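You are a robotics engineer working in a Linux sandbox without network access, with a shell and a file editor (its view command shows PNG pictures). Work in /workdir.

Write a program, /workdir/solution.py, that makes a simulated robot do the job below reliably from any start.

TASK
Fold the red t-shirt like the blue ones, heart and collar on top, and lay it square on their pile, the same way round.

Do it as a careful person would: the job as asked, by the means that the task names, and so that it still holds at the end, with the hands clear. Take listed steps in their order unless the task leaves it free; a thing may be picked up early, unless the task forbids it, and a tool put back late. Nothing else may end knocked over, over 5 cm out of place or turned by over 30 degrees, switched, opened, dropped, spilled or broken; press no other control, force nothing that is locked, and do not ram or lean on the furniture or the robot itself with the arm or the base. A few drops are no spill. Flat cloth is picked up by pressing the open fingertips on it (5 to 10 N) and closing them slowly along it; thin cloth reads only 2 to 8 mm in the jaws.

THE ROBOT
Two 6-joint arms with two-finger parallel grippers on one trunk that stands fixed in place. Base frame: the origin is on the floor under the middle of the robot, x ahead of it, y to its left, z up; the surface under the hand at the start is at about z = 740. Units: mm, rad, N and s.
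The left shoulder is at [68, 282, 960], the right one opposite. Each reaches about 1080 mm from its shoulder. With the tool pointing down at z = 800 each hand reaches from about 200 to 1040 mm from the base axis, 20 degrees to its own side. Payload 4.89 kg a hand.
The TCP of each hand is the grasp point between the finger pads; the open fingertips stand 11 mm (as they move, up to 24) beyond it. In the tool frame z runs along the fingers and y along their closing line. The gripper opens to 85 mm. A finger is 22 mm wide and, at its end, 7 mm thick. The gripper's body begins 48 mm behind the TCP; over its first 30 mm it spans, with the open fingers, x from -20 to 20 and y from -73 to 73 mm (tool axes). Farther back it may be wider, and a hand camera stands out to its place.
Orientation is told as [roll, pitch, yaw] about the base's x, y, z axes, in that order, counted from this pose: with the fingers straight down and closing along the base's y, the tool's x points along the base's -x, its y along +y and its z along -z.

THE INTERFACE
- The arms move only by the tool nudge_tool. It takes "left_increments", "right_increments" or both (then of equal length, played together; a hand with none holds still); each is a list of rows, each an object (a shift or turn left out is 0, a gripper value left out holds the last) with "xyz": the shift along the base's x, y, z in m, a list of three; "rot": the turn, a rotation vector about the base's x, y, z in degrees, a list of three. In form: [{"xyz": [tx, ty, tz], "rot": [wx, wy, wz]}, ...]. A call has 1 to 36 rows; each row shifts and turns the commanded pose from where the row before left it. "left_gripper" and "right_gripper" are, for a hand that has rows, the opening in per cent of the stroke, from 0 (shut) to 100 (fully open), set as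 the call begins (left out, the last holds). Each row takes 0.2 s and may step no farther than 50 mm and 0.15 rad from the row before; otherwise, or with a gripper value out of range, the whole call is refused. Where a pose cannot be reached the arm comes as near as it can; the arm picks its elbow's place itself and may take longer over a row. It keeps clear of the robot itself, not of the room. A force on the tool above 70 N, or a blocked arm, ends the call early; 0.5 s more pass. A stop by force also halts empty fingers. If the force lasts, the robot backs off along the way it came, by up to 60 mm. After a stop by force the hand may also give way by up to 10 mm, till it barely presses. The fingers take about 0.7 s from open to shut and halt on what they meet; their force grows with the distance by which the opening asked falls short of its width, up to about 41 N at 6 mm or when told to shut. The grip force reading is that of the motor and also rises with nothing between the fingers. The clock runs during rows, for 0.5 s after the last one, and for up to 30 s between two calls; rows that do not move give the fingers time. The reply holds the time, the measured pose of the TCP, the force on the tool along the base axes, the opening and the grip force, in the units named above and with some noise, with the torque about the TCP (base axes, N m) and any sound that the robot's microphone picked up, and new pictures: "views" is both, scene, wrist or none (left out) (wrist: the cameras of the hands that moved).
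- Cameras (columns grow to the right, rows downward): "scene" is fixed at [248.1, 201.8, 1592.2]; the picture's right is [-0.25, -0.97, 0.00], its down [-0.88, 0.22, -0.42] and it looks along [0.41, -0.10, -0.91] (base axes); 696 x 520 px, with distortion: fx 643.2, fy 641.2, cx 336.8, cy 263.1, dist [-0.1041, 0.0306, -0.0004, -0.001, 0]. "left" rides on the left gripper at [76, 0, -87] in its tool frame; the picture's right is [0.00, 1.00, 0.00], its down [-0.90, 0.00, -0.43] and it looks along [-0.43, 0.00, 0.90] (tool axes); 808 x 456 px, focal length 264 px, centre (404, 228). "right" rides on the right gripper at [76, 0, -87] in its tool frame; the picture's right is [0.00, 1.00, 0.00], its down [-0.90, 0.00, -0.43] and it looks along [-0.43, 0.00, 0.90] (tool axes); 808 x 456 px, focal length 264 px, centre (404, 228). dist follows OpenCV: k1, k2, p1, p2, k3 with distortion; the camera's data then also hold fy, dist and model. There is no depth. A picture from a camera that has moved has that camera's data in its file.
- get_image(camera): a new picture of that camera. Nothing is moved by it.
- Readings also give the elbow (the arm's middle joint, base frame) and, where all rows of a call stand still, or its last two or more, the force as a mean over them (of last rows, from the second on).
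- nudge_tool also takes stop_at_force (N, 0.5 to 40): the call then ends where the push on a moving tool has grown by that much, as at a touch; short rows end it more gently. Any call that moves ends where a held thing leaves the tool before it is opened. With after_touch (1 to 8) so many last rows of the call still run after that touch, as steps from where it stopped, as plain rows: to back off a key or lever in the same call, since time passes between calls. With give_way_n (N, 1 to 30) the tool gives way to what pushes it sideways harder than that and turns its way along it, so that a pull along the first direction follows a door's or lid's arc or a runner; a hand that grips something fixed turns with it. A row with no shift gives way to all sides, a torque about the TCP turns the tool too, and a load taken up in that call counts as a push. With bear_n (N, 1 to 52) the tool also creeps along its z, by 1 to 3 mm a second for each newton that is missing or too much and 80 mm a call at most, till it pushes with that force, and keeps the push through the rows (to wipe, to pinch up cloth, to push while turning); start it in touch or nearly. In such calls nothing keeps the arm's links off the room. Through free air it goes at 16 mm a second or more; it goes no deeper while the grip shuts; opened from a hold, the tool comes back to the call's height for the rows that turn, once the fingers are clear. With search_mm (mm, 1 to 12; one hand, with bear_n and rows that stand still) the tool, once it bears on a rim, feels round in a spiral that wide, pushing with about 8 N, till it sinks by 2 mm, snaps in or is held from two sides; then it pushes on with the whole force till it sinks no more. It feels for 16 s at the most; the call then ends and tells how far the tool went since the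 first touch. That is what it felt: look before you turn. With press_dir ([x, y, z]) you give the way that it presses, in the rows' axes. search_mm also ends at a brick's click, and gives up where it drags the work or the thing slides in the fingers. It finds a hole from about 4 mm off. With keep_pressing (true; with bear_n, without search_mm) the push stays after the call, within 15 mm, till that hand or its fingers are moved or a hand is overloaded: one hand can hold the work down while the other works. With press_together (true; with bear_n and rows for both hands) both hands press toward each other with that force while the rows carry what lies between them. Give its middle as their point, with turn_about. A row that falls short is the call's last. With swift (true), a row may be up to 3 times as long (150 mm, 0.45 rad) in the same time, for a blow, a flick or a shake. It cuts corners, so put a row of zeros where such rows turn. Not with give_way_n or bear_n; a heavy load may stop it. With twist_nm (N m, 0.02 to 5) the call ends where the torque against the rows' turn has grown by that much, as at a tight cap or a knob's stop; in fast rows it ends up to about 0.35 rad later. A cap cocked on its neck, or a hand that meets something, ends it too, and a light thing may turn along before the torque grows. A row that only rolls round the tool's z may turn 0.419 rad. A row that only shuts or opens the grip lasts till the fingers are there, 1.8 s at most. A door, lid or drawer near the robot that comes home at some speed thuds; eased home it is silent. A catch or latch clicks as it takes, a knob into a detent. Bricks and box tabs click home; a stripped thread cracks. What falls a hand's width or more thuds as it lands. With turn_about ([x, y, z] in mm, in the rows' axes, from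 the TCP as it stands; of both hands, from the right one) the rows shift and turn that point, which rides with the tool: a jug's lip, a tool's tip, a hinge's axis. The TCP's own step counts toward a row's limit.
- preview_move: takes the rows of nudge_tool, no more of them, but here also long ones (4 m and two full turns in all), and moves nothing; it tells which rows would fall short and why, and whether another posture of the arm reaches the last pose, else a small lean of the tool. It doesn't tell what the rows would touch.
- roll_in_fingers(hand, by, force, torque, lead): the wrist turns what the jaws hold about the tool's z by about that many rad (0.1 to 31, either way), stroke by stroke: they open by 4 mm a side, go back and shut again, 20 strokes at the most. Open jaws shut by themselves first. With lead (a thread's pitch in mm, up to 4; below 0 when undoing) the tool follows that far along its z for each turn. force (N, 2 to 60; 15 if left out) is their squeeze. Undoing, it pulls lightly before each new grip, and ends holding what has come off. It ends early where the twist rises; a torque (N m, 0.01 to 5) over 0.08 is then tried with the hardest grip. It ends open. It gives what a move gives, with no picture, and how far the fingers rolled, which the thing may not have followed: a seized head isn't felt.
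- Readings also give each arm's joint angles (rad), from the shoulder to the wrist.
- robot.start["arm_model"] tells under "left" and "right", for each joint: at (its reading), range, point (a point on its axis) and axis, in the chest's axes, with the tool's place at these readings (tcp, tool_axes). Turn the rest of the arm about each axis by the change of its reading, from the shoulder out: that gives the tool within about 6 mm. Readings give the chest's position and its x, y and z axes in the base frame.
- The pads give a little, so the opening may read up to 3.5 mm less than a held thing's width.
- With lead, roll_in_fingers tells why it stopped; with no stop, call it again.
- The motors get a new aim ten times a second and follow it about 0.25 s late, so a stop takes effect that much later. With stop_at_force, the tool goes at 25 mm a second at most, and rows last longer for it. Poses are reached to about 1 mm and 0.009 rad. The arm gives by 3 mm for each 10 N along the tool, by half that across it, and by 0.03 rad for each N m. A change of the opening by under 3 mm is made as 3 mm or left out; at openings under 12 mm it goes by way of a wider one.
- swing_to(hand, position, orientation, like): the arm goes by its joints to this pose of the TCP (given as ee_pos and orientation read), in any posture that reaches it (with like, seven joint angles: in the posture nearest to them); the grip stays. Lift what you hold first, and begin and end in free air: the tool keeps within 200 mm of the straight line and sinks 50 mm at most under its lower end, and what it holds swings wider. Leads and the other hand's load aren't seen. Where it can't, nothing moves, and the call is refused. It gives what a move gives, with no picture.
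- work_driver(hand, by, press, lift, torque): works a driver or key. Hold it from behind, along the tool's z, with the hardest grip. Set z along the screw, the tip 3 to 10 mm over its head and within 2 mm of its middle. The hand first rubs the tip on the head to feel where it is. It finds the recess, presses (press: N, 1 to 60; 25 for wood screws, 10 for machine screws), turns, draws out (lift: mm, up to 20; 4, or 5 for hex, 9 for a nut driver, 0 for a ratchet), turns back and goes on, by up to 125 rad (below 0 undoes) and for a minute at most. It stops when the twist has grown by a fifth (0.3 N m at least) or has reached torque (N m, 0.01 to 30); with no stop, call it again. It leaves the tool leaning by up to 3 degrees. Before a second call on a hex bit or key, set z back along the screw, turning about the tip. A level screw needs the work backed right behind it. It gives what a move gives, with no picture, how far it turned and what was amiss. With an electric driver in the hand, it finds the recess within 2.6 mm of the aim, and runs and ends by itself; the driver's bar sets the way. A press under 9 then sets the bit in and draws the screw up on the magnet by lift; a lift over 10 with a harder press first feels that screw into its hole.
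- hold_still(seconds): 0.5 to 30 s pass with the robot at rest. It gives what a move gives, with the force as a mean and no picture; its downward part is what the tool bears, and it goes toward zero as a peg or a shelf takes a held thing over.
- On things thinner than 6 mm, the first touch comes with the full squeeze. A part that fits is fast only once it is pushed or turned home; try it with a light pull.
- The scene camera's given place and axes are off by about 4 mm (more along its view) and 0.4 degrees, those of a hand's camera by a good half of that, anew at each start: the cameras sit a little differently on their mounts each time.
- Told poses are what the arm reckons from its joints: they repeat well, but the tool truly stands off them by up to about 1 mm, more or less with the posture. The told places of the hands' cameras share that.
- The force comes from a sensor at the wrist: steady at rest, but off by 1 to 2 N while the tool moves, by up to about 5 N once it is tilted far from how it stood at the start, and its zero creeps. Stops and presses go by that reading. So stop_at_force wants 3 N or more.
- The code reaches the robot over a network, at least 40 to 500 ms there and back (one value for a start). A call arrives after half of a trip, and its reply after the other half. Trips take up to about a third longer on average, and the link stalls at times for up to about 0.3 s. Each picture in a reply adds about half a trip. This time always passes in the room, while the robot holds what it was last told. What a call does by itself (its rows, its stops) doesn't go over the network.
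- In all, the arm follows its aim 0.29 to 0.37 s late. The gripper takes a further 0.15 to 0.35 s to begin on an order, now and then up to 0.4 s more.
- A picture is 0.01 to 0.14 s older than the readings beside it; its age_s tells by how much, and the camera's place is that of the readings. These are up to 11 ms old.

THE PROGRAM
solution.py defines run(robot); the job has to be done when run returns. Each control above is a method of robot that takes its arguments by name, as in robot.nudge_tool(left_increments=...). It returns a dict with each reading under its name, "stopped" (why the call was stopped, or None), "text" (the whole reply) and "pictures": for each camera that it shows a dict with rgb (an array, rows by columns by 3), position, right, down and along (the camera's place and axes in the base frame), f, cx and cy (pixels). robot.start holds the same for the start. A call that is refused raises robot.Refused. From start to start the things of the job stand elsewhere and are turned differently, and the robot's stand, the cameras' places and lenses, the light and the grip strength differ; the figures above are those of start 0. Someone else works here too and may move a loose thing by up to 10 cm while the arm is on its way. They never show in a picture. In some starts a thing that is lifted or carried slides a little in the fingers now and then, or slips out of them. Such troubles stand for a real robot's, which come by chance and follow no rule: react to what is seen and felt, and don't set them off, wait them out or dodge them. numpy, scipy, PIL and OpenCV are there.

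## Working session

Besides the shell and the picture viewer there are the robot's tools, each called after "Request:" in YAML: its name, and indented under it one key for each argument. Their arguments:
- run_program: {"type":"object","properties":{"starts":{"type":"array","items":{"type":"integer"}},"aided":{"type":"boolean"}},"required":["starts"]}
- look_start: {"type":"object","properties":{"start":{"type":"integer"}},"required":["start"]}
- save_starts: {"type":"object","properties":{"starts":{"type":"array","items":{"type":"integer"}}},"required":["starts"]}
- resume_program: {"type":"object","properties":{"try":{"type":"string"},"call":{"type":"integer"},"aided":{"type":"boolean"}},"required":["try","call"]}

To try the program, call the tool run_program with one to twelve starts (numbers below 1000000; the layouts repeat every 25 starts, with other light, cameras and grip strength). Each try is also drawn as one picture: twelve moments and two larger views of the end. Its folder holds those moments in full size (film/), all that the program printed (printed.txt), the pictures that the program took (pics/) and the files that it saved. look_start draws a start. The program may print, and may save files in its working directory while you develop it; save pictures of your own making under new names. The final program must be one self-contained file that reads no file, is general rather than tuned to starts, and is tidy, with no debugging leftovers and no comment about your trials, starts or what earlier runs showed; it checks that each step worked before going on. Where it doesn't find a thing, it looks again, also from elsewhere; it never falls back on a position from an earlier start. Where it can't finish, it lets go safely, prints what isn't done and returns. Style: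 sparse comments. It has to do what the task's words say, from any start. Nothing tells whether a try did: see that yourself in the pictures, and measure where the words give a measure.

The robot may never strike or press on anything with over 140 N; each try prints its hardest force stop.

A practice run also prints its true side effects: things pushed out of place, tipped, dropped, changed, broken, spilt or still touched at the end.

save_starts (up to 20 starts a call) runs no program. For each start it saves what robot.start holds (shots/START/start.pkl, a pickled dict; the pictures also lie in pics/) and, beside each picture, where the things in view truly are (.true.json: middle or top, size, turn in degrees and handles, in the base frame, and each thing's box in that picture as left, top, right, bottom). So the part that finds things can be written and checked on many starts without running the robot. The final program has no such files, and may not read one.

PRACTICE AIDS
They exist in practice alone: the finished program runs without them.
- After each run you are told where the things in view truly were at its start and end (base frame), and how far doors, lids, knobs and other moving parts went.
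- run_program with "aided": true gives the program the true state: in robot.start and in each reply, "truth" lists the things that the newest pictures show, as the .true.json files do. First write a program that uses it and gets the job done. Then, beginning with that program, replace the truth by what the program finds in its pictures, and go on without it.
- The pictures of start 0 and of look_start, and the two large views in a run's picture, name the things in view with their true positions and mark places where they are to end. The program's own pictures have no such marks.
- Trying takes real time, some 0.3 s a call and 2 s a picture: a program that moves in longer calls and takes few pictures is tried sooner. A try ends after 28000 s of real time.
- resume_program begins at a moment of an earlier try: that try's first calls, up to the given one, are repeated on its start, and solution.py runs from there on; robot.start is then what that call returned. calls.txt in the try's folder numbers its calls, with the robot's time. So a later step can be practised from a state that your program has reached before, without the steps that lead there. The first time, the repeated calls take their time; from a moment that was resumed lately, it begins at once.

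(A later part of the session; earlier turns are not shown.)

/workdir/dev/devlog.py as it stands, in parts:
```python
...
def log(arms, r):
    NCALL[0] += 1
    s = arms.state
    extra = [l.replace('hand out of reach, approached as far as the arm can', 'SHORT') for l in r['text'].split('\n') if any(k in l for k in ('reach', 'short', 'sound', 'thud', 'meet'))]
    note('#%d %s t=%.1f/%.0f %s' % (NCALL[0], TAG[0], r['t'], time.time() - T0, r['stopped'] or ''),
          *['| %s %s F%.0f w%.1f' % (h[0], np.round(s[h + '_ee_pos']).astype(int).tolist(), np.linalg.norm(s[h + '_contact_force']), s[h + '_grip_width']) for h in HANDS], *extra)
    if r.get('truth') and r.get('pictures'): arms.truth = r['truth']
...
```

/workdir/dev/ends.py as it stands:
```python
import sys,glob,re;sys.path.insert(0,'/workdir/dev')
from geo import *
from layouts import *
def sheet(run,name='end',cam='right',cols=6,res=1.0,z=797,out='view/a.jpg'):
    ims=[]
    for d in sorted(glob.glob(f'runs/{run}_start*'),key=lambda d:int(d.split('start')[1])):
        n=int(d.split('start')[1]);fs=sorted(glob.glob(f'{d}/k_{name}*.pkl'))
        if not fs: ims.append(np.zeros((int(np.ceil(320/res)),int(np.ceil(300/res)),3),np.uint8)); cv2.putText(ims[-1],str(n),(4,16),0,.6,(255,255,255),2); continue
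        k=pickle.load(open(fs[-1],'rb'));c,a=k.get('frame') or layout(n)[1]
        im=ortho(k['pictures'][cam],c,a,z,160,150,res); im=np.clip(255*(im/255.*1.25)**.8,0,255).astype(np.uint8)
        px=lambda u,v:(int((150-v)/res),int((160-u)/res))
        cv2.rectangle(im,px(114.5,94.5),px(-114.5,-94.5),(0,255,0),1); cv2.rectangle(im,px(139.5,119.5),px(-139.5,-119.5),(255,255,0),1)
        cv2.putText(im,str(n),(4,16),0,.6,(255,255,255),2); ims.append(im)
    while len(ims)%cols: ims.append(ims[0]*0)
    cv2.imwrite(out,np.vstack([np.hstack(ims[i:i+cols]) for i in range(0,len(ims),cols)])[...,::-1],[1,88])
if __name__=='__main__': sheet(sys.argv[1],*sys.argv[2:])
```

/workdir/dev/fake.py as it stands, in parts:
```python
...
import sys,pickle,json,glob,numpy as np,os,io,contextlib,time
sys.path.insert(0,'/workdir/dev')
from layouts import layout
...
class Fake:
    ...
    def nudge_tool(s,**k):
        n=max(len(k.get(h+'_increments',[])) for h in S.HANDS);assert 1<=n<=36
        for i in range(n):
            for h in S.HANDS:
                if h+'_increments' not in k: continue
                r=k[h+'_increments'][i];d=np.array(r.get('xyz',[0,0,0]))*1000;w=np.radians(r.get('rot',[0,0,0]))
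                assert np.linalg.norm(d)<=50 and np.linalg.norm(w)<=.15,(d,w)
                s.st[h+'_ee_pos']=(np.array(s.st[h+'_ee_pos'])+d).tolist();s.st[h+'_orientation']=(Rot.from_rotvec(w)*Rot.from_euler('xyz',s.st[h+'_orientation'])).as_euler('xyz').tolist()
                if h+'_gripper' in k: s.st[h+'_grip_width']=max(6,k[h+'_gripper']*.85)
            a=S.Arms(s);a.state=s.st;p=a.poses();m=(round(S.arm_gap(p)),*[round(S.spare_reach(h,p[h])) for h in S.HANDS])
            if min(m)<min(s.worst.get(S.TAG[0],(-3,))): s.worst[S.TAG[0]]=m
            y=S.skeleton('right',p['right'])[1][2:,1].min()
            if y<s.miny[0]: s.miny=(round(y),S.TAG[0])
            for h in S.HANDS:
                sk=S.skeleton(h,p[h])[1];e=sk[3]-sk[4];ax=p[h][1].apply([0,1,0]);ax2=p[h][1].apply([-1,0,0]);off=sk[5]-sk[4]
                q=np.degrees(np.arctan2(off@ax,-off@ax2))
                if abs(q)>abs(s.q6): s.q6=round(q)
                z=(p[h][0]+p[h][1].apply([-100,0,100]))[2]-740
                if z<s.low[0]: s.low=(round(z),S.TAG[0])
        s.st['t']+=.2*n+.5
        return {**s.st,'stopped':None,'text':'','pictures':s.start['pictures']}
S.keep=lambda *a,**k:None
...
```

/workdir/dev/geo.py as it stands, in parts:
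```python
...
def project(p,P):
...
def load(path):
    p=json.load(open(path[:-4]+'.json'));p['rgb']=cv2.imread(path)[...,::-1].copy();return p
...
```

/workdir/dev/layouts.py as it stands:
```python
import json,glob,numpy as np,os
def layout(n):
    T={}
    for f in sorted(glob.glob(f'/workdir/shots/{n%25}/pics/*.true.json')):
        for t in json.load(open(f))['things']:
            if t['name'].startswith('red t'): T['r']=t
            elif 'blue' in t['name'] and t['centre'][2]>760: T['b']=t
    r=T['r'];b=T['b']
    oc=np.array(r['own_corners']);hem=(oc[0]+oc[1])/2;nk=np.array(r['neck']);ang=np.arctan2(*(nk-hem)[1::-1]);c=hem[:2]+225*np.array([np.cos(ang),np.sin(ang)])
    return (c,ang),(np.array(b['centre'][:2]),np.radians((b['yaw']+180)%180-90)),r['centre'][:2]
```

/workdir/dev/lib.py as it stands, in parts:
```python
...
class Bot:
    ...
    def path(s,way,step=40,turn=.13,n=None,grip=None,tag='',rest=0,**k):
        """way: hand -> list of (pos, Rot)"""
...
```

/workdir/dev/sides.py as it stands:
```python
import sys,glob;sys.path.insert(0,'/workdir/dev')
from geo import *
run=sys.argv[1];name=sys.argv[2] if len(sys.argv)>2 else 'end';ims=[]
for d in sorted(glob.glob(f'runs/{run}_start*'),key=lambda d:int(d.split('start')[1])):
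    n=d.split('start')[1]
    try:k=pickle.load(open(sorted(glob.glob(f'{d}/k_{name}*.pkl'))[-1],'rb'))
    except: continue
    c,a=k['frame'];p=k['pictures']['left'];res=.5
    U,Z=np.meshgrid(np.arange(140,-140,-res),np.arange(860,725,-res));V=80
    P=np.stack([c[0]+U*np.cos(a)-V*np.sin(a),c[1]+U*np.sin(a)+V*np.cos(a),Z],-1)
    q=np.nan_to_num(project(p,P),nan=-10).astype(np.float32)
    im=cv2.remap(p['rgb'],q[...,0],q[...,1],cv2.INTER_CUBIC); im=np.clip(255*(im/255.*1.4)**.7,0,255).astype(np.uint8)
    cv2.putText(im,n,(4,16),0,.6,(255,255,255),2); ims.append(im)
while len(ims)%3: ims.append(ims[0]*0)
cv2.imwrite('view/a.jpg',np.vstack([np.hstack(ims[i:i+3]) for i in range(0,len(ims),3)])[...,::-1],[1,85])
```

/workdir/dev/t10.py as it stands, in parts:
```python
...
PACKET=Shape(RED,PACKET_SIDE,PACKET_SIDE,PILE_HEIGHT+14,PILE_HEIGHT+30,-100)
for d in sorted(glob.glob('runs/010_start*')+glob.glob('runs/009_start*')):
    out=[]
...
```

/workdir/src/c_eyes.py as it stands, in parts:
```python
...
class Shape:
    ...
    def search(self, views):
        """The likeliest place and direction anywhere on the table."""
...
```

```bash
cd /workdir && python dev/ends.py 011 final && cp view/a.jpg view/b.jpg && python dev/sides.py 011 final; for n in 59 52 55; do echo == $n; sed -n '/^cross/,$p' runs/011_start$n/log.txt | cut -c1-150 | grep -v -E "^state|^pile|^shift" | head -26; done; grep -E "push" runs/011_start6[13]/log.txt | cut -c1-260
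```

```text
== 59
cross {'left': np.float64(92.64527829195866), 'right': np.float64(-81.88334763863965)} {'left': np.float64(30.0), 'right': np.float64(20.0)}
#25 pile t=68.3/545  | l [561, 260, 1005] F1 w38.5 | r [668, -442, 1054] F0 w38.7
#26 pile t=69.3/547  | l [560, 260, 1005] F0 w38.5 | r [668, -442, 1054] F0 w38.7
#27 touch3 t=72.9/551  | l [641, 114, 851] F3 w42.5 | r [648, 8, 852] F1 w42.9
#28 touch3 t=74.4/557  | l [642, 102, 775] F8 w42.0 | r [649, 18, 774] F5 w42.9
#29 touch3 t=75.4/570  | l [642, 102, 775] F8 w42.5 | r [649, 19, 773] F5 w42.9
touch check 4.25 [0.48, 0.88, 2688.0]
#30 touch3 t=77.5/591  | l [642, 100, 772] F3 w42.0 | r [649, 17, 768] F7 w43.1
#31 touch3 t=79.3/613  | l [642, 99, 770] F6 w42.5 | r [649, 17, 768] F7 w43.1
#32 touch3 t=85.5/698  | l [642, 99, 771] F8 w3.5 | r [649, 16, 769] F10 w5.5
#33 letgo t=88.0/736  | l [642, 99, 772] F3 w38.7 | r [649, 16, 770] F0 w38.7
#34 letgo t=89.9/749  | l [642, 99, 908] F6 w38.7 | r [648, 15, 907] F2 w38.7
#35 shirt t=91.8/750  | l [649, 164, 1024] F1 w38.7 | r [667, -64, 1025] F0 w38.7
#36 shirt t=92.9/754  | l [649, 164, 1024] F0 w38.7 | r [667, -64, 1025] F0 w38.7
cross {'left': np.float64(88.07989223445793), 'right': np.float64(-84.69004343569885)} {'left': np.float64(32.5), 'right': np.float64(20.0)}
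#37 pile t=96.0/757  | l [560, 259, 1004] F0 w38.7 | r [668, -445, 1054] F1 w38.7
#38 pile t=97.0/759  | l [560, 259, 1004] F0 w38.7 | r [668, -445, 1054] F1 w38.7
#39 touch3 t=100.7/762  | l [627, 112, 850] F4 w42.9 | r [627, 7, 853] F0 w42.9
#40 touch3 t=102.1/768  | l [627, 100, 774] F6 w42.9 | r [627, 18, 774] F3 w42.9
#41 touch3 t=103.1/780  | l [627, 100, 774] F7 w42.9 | r [627, 18, 774] F4 w42.9
touch check 9.69 [0.41, 0.79, 2112.0]
#42 touch3 t=105.2/804  | l [627, 99, 771] F4 w42.9 | r [628, 16, 768] F7 w42.9
#43 touch3 t=107.0/826  | l [627, 98, 769] F4 w42.9 | r [628, 16, 768] F8 w43.1
#44 touch3 t=108.9/847  | l [627, 97, 769] F6 w42.9 | r [628, 16, 768] F8 w43.1
#45 touch3 t=115.1/953  | l [627, 97, 770] F6 w7.3 | r [628, 15, 770] F9 w5.9
#46 hang t=118.7/1004  | l [627, 109, 1037] F5 w6.8 | r [627, 7, 1044] F2 w5.9
== 52
cross {'left': np.float64(93.05861790330012), 'right': np.float64(-82.84699115410439)} {'left': np.float64(34.0), 'right': np.float64(19.0)}
#25 pile t=72.7/694  | l [560, 261, 1005] F1 w38.4 | r [567, -323, 1054] F0 w38.7
#26 pile t=74.7/698  | l [560, 261, 1005] F1 w38.4 | r [566, -324, 1054] F0 w38.7
#27 touch3 t=78.5/701  | l [570, 220, 850] F1 w42.3 | r [587, 125, 852] F0 w42.9
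#28 touch3 t=80.0/707  | l [571, 210, 774] F9 w42.3 | r [586, 134, 773] F8 w42.9
#29 touch3 t=81.2/721  | l [571, 210, 774] F9 w42.3 | r [586, 134, 772] F8 w42.9
touch check 2.04 [0.47, 0.81, 1664.0]
#30 touch3 t=83.5/750  | l [572, 207, 771] F8 w42.3 | r [586, 133, 767] F6 w43.5
#31 touch3 t=86.8/807  | l [572, 207, 772] F9 w3.9 | r [586, 132, 769] F9 w6.9
#32 letgo t=89.4/847  | l [572, 207, 773] F0 w38.1 | r [586, 132, 770] F1 w38.4
#33 letgo t=91.3/860  | l [572, 208, 909] F5 w38.1 | r [587, 131, 907] F4 w38.4
#34 shirt t=93.2/862  | l [572, 274, 1022] F1 w38.1 | r [613, 50, 1025] F1 w38.4
#35 shirt t=94.4/865  | l [572, 273, 1022] F0 w38.1 | r [613, 49, 1026] F1 w38.4
cross {'left': np.float64(92.60141026975927), 'right': np.float64(-84.20547514678177)} {'left': np.float64(34.0), 'right': np.float64(19.0)}
#36 pile t=97.7/868  | l [560, 260, 1003] F1 w38.1 | r [568, -329, 1054] F1 w38.4
#37 pile t=98.8/870  | l [560, 260, 1003] F1 w38.1 | r [568, -329, 1054] F1 w38.4
#38 touch3 t=103.3/875  | l [555, 216, 850] F1 w42.9 | r [570, 118, 853] F1 w42.3
#39 touch3 t=104.8/880  | l [557, 205, 774] F7 w42.9 | r [567, 128, 773] F6 w42.3
#40 touch3 t=105.9/895  | l [557, 205, 774] F8 w42.9 | r [567, 128, 772] F6 w42.3
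touch check 5.87 [0.38, 0.76, 1216.0]
#41 touch3 t=108.2/922  | l [557, 202, 771] F5 w42.9 | r [567, 128, 768] F7 w42.9
#42 touch3 t=114.5/1010  | l [558, 203, 772] F10 w6.3 | r [567, 127, 769] F9 w6.9
#43 hang t=118.0/1051  | l [555, 212, 1034] F1 w6.0 | r [568, 118, 1045] F2 w6.0
#44 over t=123.7/1098  | l [662, -245, 1037] F1 w6.0 | r [706, -331, 1048] F2 w6.0
#45 over t=125.1/1109  | l [662, -245, 1036] F1 w6.0 | r [706, -331, 1047] F2 w6.0
#46 over t=126.2/1118  | l [662, -245, 1036] F1 w6.0 | r [706, -331, 1047] F2 w6.0
== 55
cross {'left': np.float64(84.50468795159259), 'right': np.float64(-83.91838770907364)} {'left': np.float64(35.0), 'right': np.float64(20.0)}
#25 pile t=58.2/523  | l [561, 260, 1004] F1 w37.9 | r [574, -307, 1053] F0 w38.4
#26 pile t=59.2/526  | l [561, 260, 1004] F1 w37.9 | r [574, -306, 1054] F0 w38.4
#27 touch3 t=62.4/529  | l [663, 154, 850] F1 w42.8 | r [659, 52, 852] F1 w42.4
#28 touch3 t=63.7/535  | l [663, 142, 774] F7 w42.8 | r [660, 62, 774] F5 w42.4
#29 touch3 t=64.6/547  | l [663, 142, 773] F7 w42.8 | r [659, 62, 774] F6 w42.4
touch check 9.07 [0.57, 0.91, 2944.0]
#30 touch3 t=66.5/568  | l [663, 139, 770] F2 w42.8 | r [660, 61, 768] F8 w42.8
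#31 touch3 t=68.2/590  | l [663, 138, 768] F6 w42.8 | r [660, 60, 767] F8 w42.8
#32 touch3 t=74.4/681  | l [663, 138, 770] F9 w4.1 | r [659, 59, 769] F7 w5.6
#33 hang t=77.7/727  | l [663, 149, 1035] F1 w3.6 | r [660, 53, 1044] F2 w5.6
#34 over t=82.7/787  | l [698, -278, 1038] F3 w3.6 | r [697, -376, 1049] F4 w5.6
#35 over t=83.8/800  | l [698, -278, 1038] F3 w3.6 | r [697, -376, 1048] F4 w5.6
#36 over t=84.7/811  | l [698, -278, 1038] F3 w3.6 | r [697, -376, 1048] F4 w5.6
#37 lay t=90.0/883  | l [479, -279, 823] F2 w3.6 | r [477, -364, 825] F3 w5.6
#38 lay t=91.3/902  | l [478, -279, 822] F2 w23.7 | r [477, -364, 825] F1 w23.7
#39 lay t=93.1/918  | l [472, -222, 935] F1 w23.7 | r [468, -353, 941] F1 w23.7
#40 end t=96.2/922  | l [561, 260, 1004] F1 w23.7 | r [578, -305, 1054] F1 w23.7
#41 end t=97.1/925  | l [561, 260, 1004] F1 w23.7 | r [578, -305, 1054] F0 w23.7
packet [-0.36, 2.73] -0.4 [0.68, 0.91, 448.0]
#42 final t=99.8/927  | l [582, -84, 868] F2 w85.3 | r [578, -306, 1054] F0 w85.3
#43 final t=100.7/930  | l [582, -84, 868] F1 w85.3 | r [578, -306, 1054] F0 w85.3
runs/011_start61/log.txt:#27 push t=63.2/562  | l [560, 260, 1004] F1 w59.2 | r [688, -686, 894] F1 w59.2
runs/011_start61/log.txt:#28 push t=65.1/564  | l [560, 260, 1004] F1 w59.2 | r [688, -686, 769] F0 w59.2
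runs/011_start61/log.txt:#29 push t=68.0/568  | l [560, 260, 1004] F1 w59.2 | r [662, -608, 769] F1 w59.6
runs/011_start61/log.txt:#30 push t=69.8/572  | l [560, 260, 1004] F0 w59.2 | r [670, -632, 894] F1 w59.2
runs/011_start61/log.txt:#48 push t=114.9/1024  | l [560, 260, 1006] F0 w60.0 | r [572, -380, 890] F2 w59.6
runs/011_start61/log.txt:#49 push t=116.8/1025  | l [560, 260, 1005] F0 w60.0 | r [572, -380, 765] F2 w59.6
runs/011_start61/log.txt:#50 push t=119.7/1048  | l [560, 260, 1005] F1 w60.0 | r [603, -453, 768] F14 w60.8
runs/011_start61/log.txt:#51 push t=120.7/1052 stopped in row 3 (right hand): the held thing left the tool; the commanded pose is now the measured one | l [560, 260, 1005] F1 w60.0 | r [594, -435, 796] F2 w59.6
runs/011_start61/log.txt:#54 push t=124.6/1057  | l [560, 260, 1005] F1 w60.0 | r [573, -380, 890] F1 w59.6
runs/011_start61/log.txt:#55 push t=126.5/1058  | l [560, 260, 1005] F1 w60.0 | r [572, -380, 765] F1 w59.6
runs/011_start61/log.txt:#56 push t=129.3/1066  | l [560, 260, 1005] F1 w60.0 | r [603, -453, 765] F3 w59.6
runs/011_start61/log.txt:#57 push t=131.2/1069  | l [560, 260, 1005] F1 w60.0 | r [593, -432, 889] F1 w59.6
runs/011_start63/log.txt:#27 push t=72.6/645  | l [560, 259, 1004] F1 w60.0 | r [849, -509, 894] F1 w59.5
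runs/011_start63/log.txt:#28 push t=74.7/648  | l [560, 259, 1004] F1 w60.0 | r [849, -508, 770] F1 w59.5
runs/011_start63/log.txt:#29 push t=78.7/654  | l [560, 259, 1004] F1 w60.0 | r [741, -451, 769] F2 w59.5
runs/011_start63/log.txt:#30 push t=80.7/657  | l [560, 259, 1004] F1 w60.0 | r [764, -463, 894] F1 w59.5
runs/011_start63/log.txt:#48 push t=130.0/1084  | l [559, 260, 1004] F1 w59.5 | r [481, -322, 890] F1 w59.2
runs/011_start63/log.txt:#49 push t=132.1/1086  | l [559, 260, 1004] F1 w59.5 | r [481, -323, 765] F2 w59.2
runs/011_start63/log.txt:#50 push t=136.8/1114  | l [559, 260, 1004] F1 w59.5 | r [594, -375, 771] F19 w61.2
runs/011_start63/log.txt:#51 push t=138.0/1118 stopped in row 3 (right hand): the held thing left the tool; the commanded pose is now the measured one | l [559, 260, 1004] F1 w59.5 | r [575, -369, 798] F1 w58.3
runs/011_start63/log.txt:#54 push t=142.6/1122  | l [559, 260, 1004] F0 w59.5 | r [482, -323, 889] F1 w59.5
runs/011_start63/log.txt:#55 push t=144.4/1123  | l [559, 260, 1004] F1 w59.5 | r [481, -322, 765] F1 w59.5
runs/011_start63/log.txt:#56 push t=148.5/1129  | l [559, 260, 1004] F1 w59.5 | r [594, -376, 766] F5 w59.5
runs/011_start63/log.txt:#57 push t=150.5/1133  | l [559, 260, 1004] F1 w59.5 | r [572, -366, 888] F1 w59.5
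```

View /workdir/view/b.jpg

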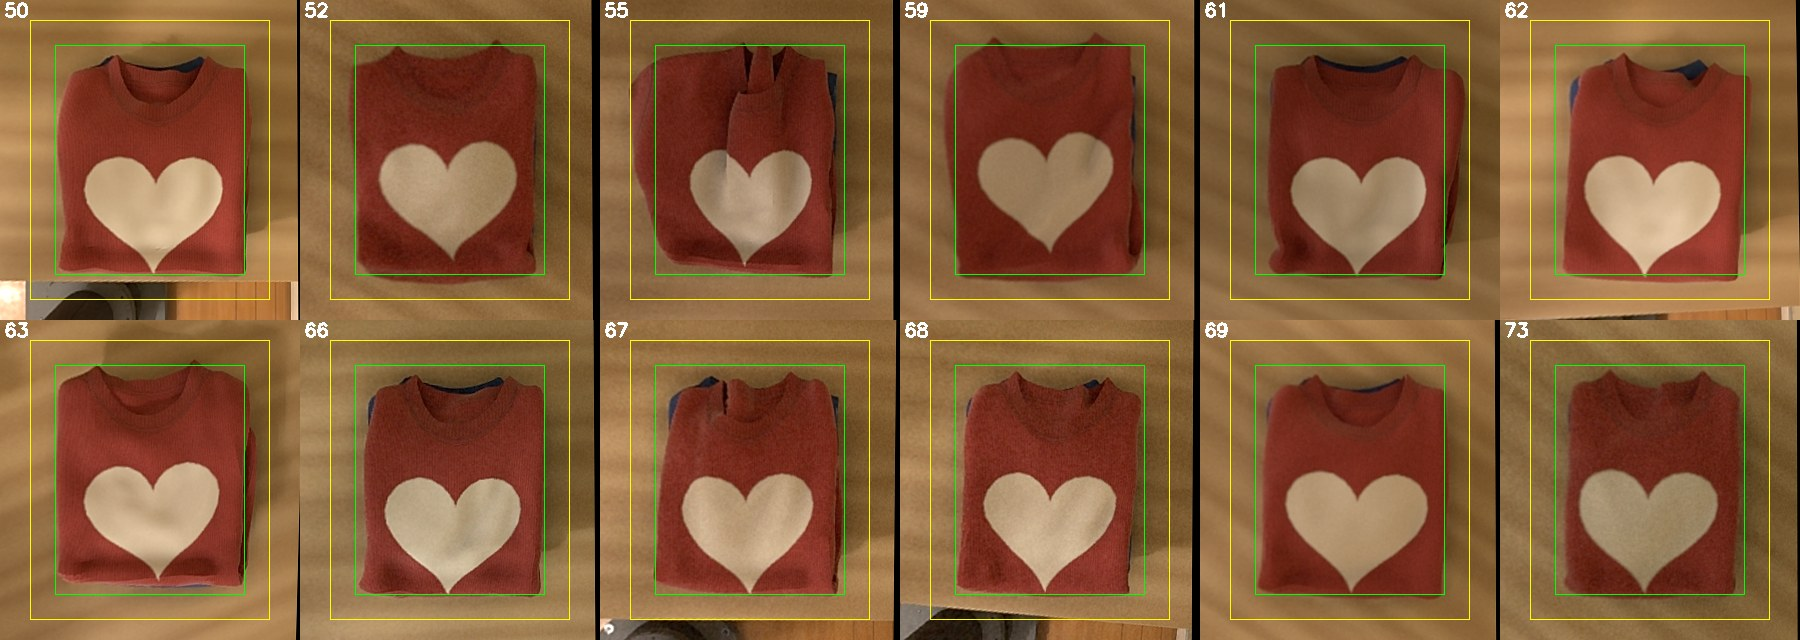

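View /workdir/view/a.jpg

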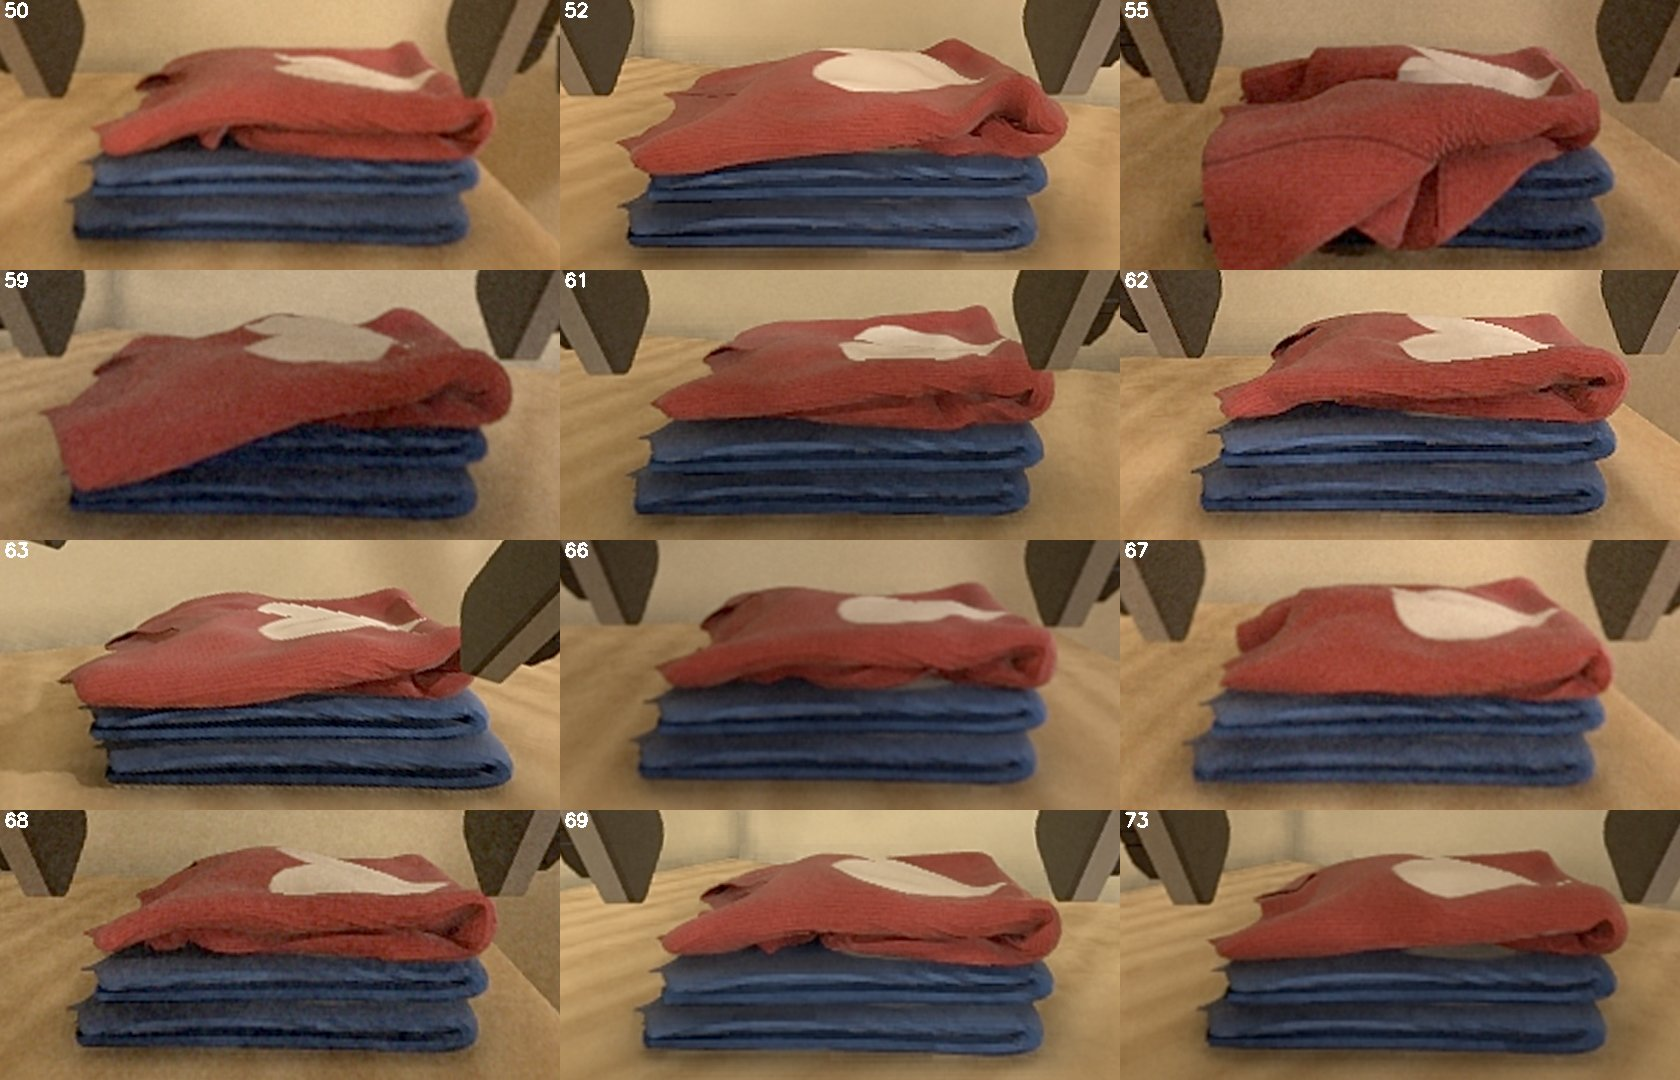

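```bash
cd /workdir && cat > dev/pinches.py <<'E'
import sys,glob,re,numpy as np
for d in sorted(sum([glob.glob(f'runs/{r}_start*') for r in sys.argv[1:]],[])):
    L=open(d+'/log.txt').read().replace('np.float64','').split('\n');out=[]
    for i,l in enumerate(L):
        if l.startswith('cross'):
            n=[float(x) for x in re.findall(r'-?\d+\.?\d*',l)];edges=n[:2];leans=(n[-3],n[-1]) if '(0,' in l else n[-2:]
        m=re.match(r'#\d+ touch3.*l (\[.*?\]) F(\d+) w([\d.]+) \| r (\[.*?\]) F(\d+) w([\d.]+)',l)
        if m and float(m[3])<20:
            nxt=re.search(r'w([\d.]+).*w([\d.]+)',[x for x in L[i+1:] if x.startswith('#')][0])
            sp=np.linalg.norm(np.array(eval(m[1]))[:2]-eval(m[4])[:2])
            out.append('edges %3.0f %3.0f lean %4.1f %4.1f sp %3.0f z %d %d F %2s %2s w %s %s -> %s %s'%(*edges,*leans,sp,eval(m[1])[2],eval(m[4])[2],m[2],m[5],m[3],m[6],nxt[1],nxt[2]))
    for o in out: print(d[5:].ljust(13),o)
E
python dev/pinches.py 009 010 011; python dev/strips.py 011 touch3 >/dev/null 2>&1; ls runs/011_start55; grep -E "state|plan" runs/011_start5[529]/log.txt | cut -c1-150
```

```text
009_start10   edges  82 -82 lean 15.0 15.0 sp 114 z 769 770 F  9  8 w 8.4 6.0 -> 7.6 4.4
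009_start13   edges  82 -84 lean 30.0 25.0 sp 104 z 770 769 F 10  9 w 7.5 7.2 -> 6.7 6.4
009_start14   edges  89 -91 lean 17.5 15.0 sp 104 z 770 769 F  6  8 w 6.1 6.1 -> 6.1 6.1
009_start15   edges  85 -84 lean 25.0 25.0 sp 119 z 770 770 F 10  8 w 6.3 5.9 -> 6.3 5.9
009_start20   edges  79 -81 lean 25.5 20.5 sp  96 z 769 769 F 10  8 w 6.5 6.5 -> 5.9 5.9
009_start22   edges  81 -81 lean 27.5 25.0 sp 112 z 770 769 F  8  7 w 6.4 6.0 -> 6.4 6.0
009_start24   edges  85 -83 lean 20.0 20.0 sp 117 z 770 771 F  8  7 w 7.1 7.8 -> 6.8 6.8
009_start3    edges  85 -86 lean 25.0 25.0 sp 121 z 770 771 F  8  8 w 6.0 6.8 -> 3.6 6.0
009_start4    edges  83 -85 lean 35.5 33.0 sp 119 z 769 770 F  9  7 w 8.4 6.3 -> 6.7 6.1
009_start6    edges  84 -83 lean 27.5 25.0 sp 105 z 770 770 F  9  9 w 5.9 6.4 -> 5.9 5.9
009_start7    edges  83 -84 lean  2.5  0.0 sp 102 z 769 769 F  7  8 w 6.5 7.6 -> 6.5 7.2
009_start8    edges  82 -82 lean 20.0 15.0 sp 101 z 770 770 F  7  7 w 6.8 6.0 -> 6.4 5.2
010_start26   edges  89 -85 lean 10.0  2.5 sp  92 z 770 768 F 10 10 w 7.3 6.8 -> 6.5 6.5
010_start28   edges  84 -97 lean 22.5 20.0 sp 110 z 770 770 F  9  7 w 6.0 6.5 -> 5.5 6.0
010_start29   edges  95 -85 lean 27.5 20.0 sp  93 z 769 770 F  8  7 w 6.1 6.5 -> 6.1 6.1
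010_start31   edges  87 -90 lean 22.5 20.0 sp 107 z 770 770 F  8  8 w 4.8 6.4 -> 4.4 5.9
010_start32   edges  84 -97 lean 25.0 20.0 sp  96 z 770 769 F  7  8 w 7.5 6.8 -> 6.8 6.5
010_start33   edges  83 -95 lean 22.5 20.0 sp 105 z 771 770 F  8  6 w 6.1 7.2 -> 6.1 6.7
010_start35   edges  82 -85 lean 30.0 20.0 sp  83 z 771 770 F  7  9 w 6.8 6.8 -> 6.5 6.5
010_start39   edges  91 -88 lean 27.5 20.0 sp  92 z 769 769 F  8  7 w 6.1 6.7 -> 5.7 6.3
010_start40   edges  92 -85 lean 17.5 10.0 sp  92 z 770 769 F 10  9 w 6.5 7.7 -> 6.5 7.1
010_start45   edges  92 -84 lean 22.5 10.0 sp  81 z 770 769 F 11 13 w 6.3 4.8 -> 6.0 4.5
010_start46   edges  85 -85 lean  7.5  0.0 sp  90 z 769 768 F 11 13 w 6.3 6.3 -> 5.0 6.3
010_start47   edges  85 -93 lean 32.5 20.0 sp  80 z 770 769 F  9  6 w 4.4 6.0 -> 4.0 5.2
011_start50   edges  90 -93 lean 27.5 20.0 sp  90 z 770 769 F 10  6 w 5.7 7.2 -> 5.7 6.9
011_start52   edges  93 -83 lean 34.0 19.0 sp  76 z 772 769 F  9  9 w 3.9 6.9 -> 38.1 38.4
011_start52   edges  93 -84 lean 34.0 19.0 sp  77 z 772 769 F 10  9 w 6.3 6.9 -> 6.0 6.0
011_start55   edges  85 -84 lean 35.0 20.0 sp  79 z 770 769 F  9  7 w 4.1 5.6 -> 3.6 5.6
011_start59   edges  93 -82 lean 30.0 20.0 sp  83 z 771 769 F  8 10 w 3.5 5.5 -> 38.7 38.7
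011_start59   edges  88 -85 lean 32.5 20.0 sp  82 z 770 770 F  6  9 w 7.3 5.9 -> 6.8 5.9
011_start61   edges  96 -86 lean 27.5 20.0 sp  88 z 771 770 F  7  9 w 6.4 7.2 -> 6.0 6.4
011_start62   edges  90 -87 lean 30.0 20.0 sp  85 z 770 770 F  6 10 w 4.8 7.1 -> 4.8 6.5
011_start63   edges  94 -87 lean 27.5 20.0 sp  88 z 770 770 F  9  8 w 6.8 7.2 -> 6.0 6.5
011_start66   edges  90 -85 lean 30.0 20.0 sp  83 z 770 769 F  8 10 w 6.1 6.5 -> 4.7 6.1
011_start67   edges  90 -90 lean 27.5 20.0 sp  88 z 770 769 F  8  8 w 6.3 6.7 -> 5.9 5.9
011_start68   edges  85 -85 lean 34.0 14.0 sp  71 z 770 769 F  8 12 w 7.3 6.5 -> 6.8 5.7
011_start69   edges  95 -84 lean 34.0 19.0 sp  79 z 770 769 F  8 11 w 6.8 7.7 -> 6.8 6.8
011_start73   edges  84 -85 lean 34.0 14.0 sp  71 z 770 770 F  8 11 w 5.9 6.2 -> 5.9 5.9
calls.txt
film
film.png
k_end_041.pkl
k_final_043.pkl
k_over_036.pkl
k_pile_026.pkl
k_shirt_002.pkl
k_shirt_013.pkl
k_shirt_024.pkl
k_touch1_005.pkl
k_touch2_016.pkl
k_touch3_029.pkl
log.txt
pics
printed.txt
solution.py
runs/011_start52/log.txt:state [8, 11] (592, 158) at 11.3 deg [0.54, 1.0, 61440.0]
runs/011_start52/log.txt:state [5, 8] (591, 160) at 10.2 deg [0.8, 1.0, 30080.0]
runs/011_start52/log.txt:state [2, 3] (592, 160) at 10.2 deg [1.0, 1.0, 0.0]
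runs/011_start52/log.txt:plan (592, 160) at 10.2 deg (592, 160) at 10.2 deg 27.88
runs/011_start52/log.txt:state [8, 11] (587, 182) at 10.0 deg [0.78, 1.0, 32832.0]
runs/011_start52/log.txt:state [5, 8] (587, 180) at 10.2 deg [1.0, 1.0, 0.0]
runs/011_start52/log.txt:plan (587, 180) at 10.2 deg (587, 180) at 10.2 deg 48.72
runs/011_start52/log.txt:state [8, 11] (593, 161) at 10.5 deg [0.8, 1.0, 0.0]
runs/011_start52/log.txt:state [8, 11] (576, 156) at 7.7 deg [0.65, 0.91, 0.0]
runs/011_start55/log.txt:state [8, 11] (676, 65) at -2.8 deg [0.55, 1.0, 61696.0]
runs/011_start55/log.txt:state [5, 8] (676, 68) at -3.2 deg [0.81, 1.0, 30400.0]
runs/011_start55/log.txt:state [2, 3] (672, 68) at -2.5 deg [1.0, 1.0, 0.0]
runs/011_start55/log.txt:plan (672, 68) at -2.5 deg (673, 88) at -2.5 deg 1.4
runs/011_start55/log.txt:state [8, 11] (678, 110) at -3.9 deg [0.75, 0.98, 31936.0]
runs/011_start55/log.txt:state [5, 8] (678, 107) at -2.9 deg [0.97, 0.99, 0.0]
runs/011_start55/log.txt:plan (678, 107) at -2.9 deg (678, 107) at -2.9 deg 4.35
runs/011_start55/log.txt:state [8, 11] (673, 95) at -2.8 deg [0.99, 1.0, 0.0]
runs/011_start59/log.txt:state [8, 11] (660, -74) at 4.0 deg [0.53, 1.0, 62720.0]
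runs/011_start59/log.txt:state [5, 8] (660, -73) at 3.9 deg [0.8, 1.0, 32384.0]
runs/011_start59/log.txt:state [2, 3] (660, -73) at 3.9 deg [1.0, 1.0, 0.0]
runs/011_start59/log.txt:plan (660, -73) at 3.9 deg (660, 46) at 3.9 deg 7.75
runs/011_start59/log.txt:state [8, 11] (660, 65) at 3.0 deg [0.76, 1.0, 32896.0]
runs/011_start59/log.txt:state [5, 8] (660, 64) at 3.8 deg [0.99, 1.0, 0.0]
runs/011_start59/log.txt:plan (660, 64) at 3.8 deg (660, 64) at 3.8 deg 15.56
runs/011_start59/log.txt:state [8, 11] (658, 50) at 4.2 deg [0.85, 1.0, 0.0]
runs/011_start59/log.txt:state [8, 11] (639, 51) at 0.3 deg [0.67, 0.91, 0.0]
```

```bash
cd /workdir && python - <<'E'
import sys,glob;sys.path.insert(0,'/workdir/dev')
from geo import *
ims=[]
for d in sorted(glob.glob('runs/009_start*'),key=lambda d:int(d.split('start')[1])):
    n=d.split('start')[1]
    k=pickle.load(open(sorted(glob.glob(f'{d}/k_hang*.pkl'))[-1],'rb'));p=k['pictures']['left']
    L,R=[np.array(k['poses'][h][0]) for h in ('left','right')];c=(L+R)/2;dv=(L-R)[:2];a=np.arctan2(dv[1],dv[0])-np.pi/2
    U,Z=np.meshgrid(np.arange(110,-110,-.8),np.arange(1040,740,-.8));V=70
    P=np.stack([c[0]+U*np.cos(a)-V*np.sin(a),c[1]+U*np.sin(a)+V*np.cos(a),Z],-1)
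    q=np.nan_to_num(project(p,P),nan=-10).astype(np.float32)
    im=cv2.remap(p['rgb'],q[...,0],q[...,1],cv2.INTER_CUBIC); im=np.clip(255*(im/255.*1.4)**.7,0,255).astype(np.uint8)
    for u in (-50,0,50): cv2.line(im,(int((110-u)/.8),0),(int((110-u)/.8),400),(0,255,0),1)
    for h in (0,200): y=int((1040-1020+h)/.8); cv2.line(im,(0,y),(400,y),(0,255,0),1)
    cv2.putText(im,n,(4,16),0,.6,(255,255,255),2); ims.append(im)
cv2.imwrite('view/a.jpg',np.vstack([np.hstack(ims[i:i+6]) for i in range(0,len(ims),6)])[...,::-1],[1,85])
E
```

```text
(no output)
```

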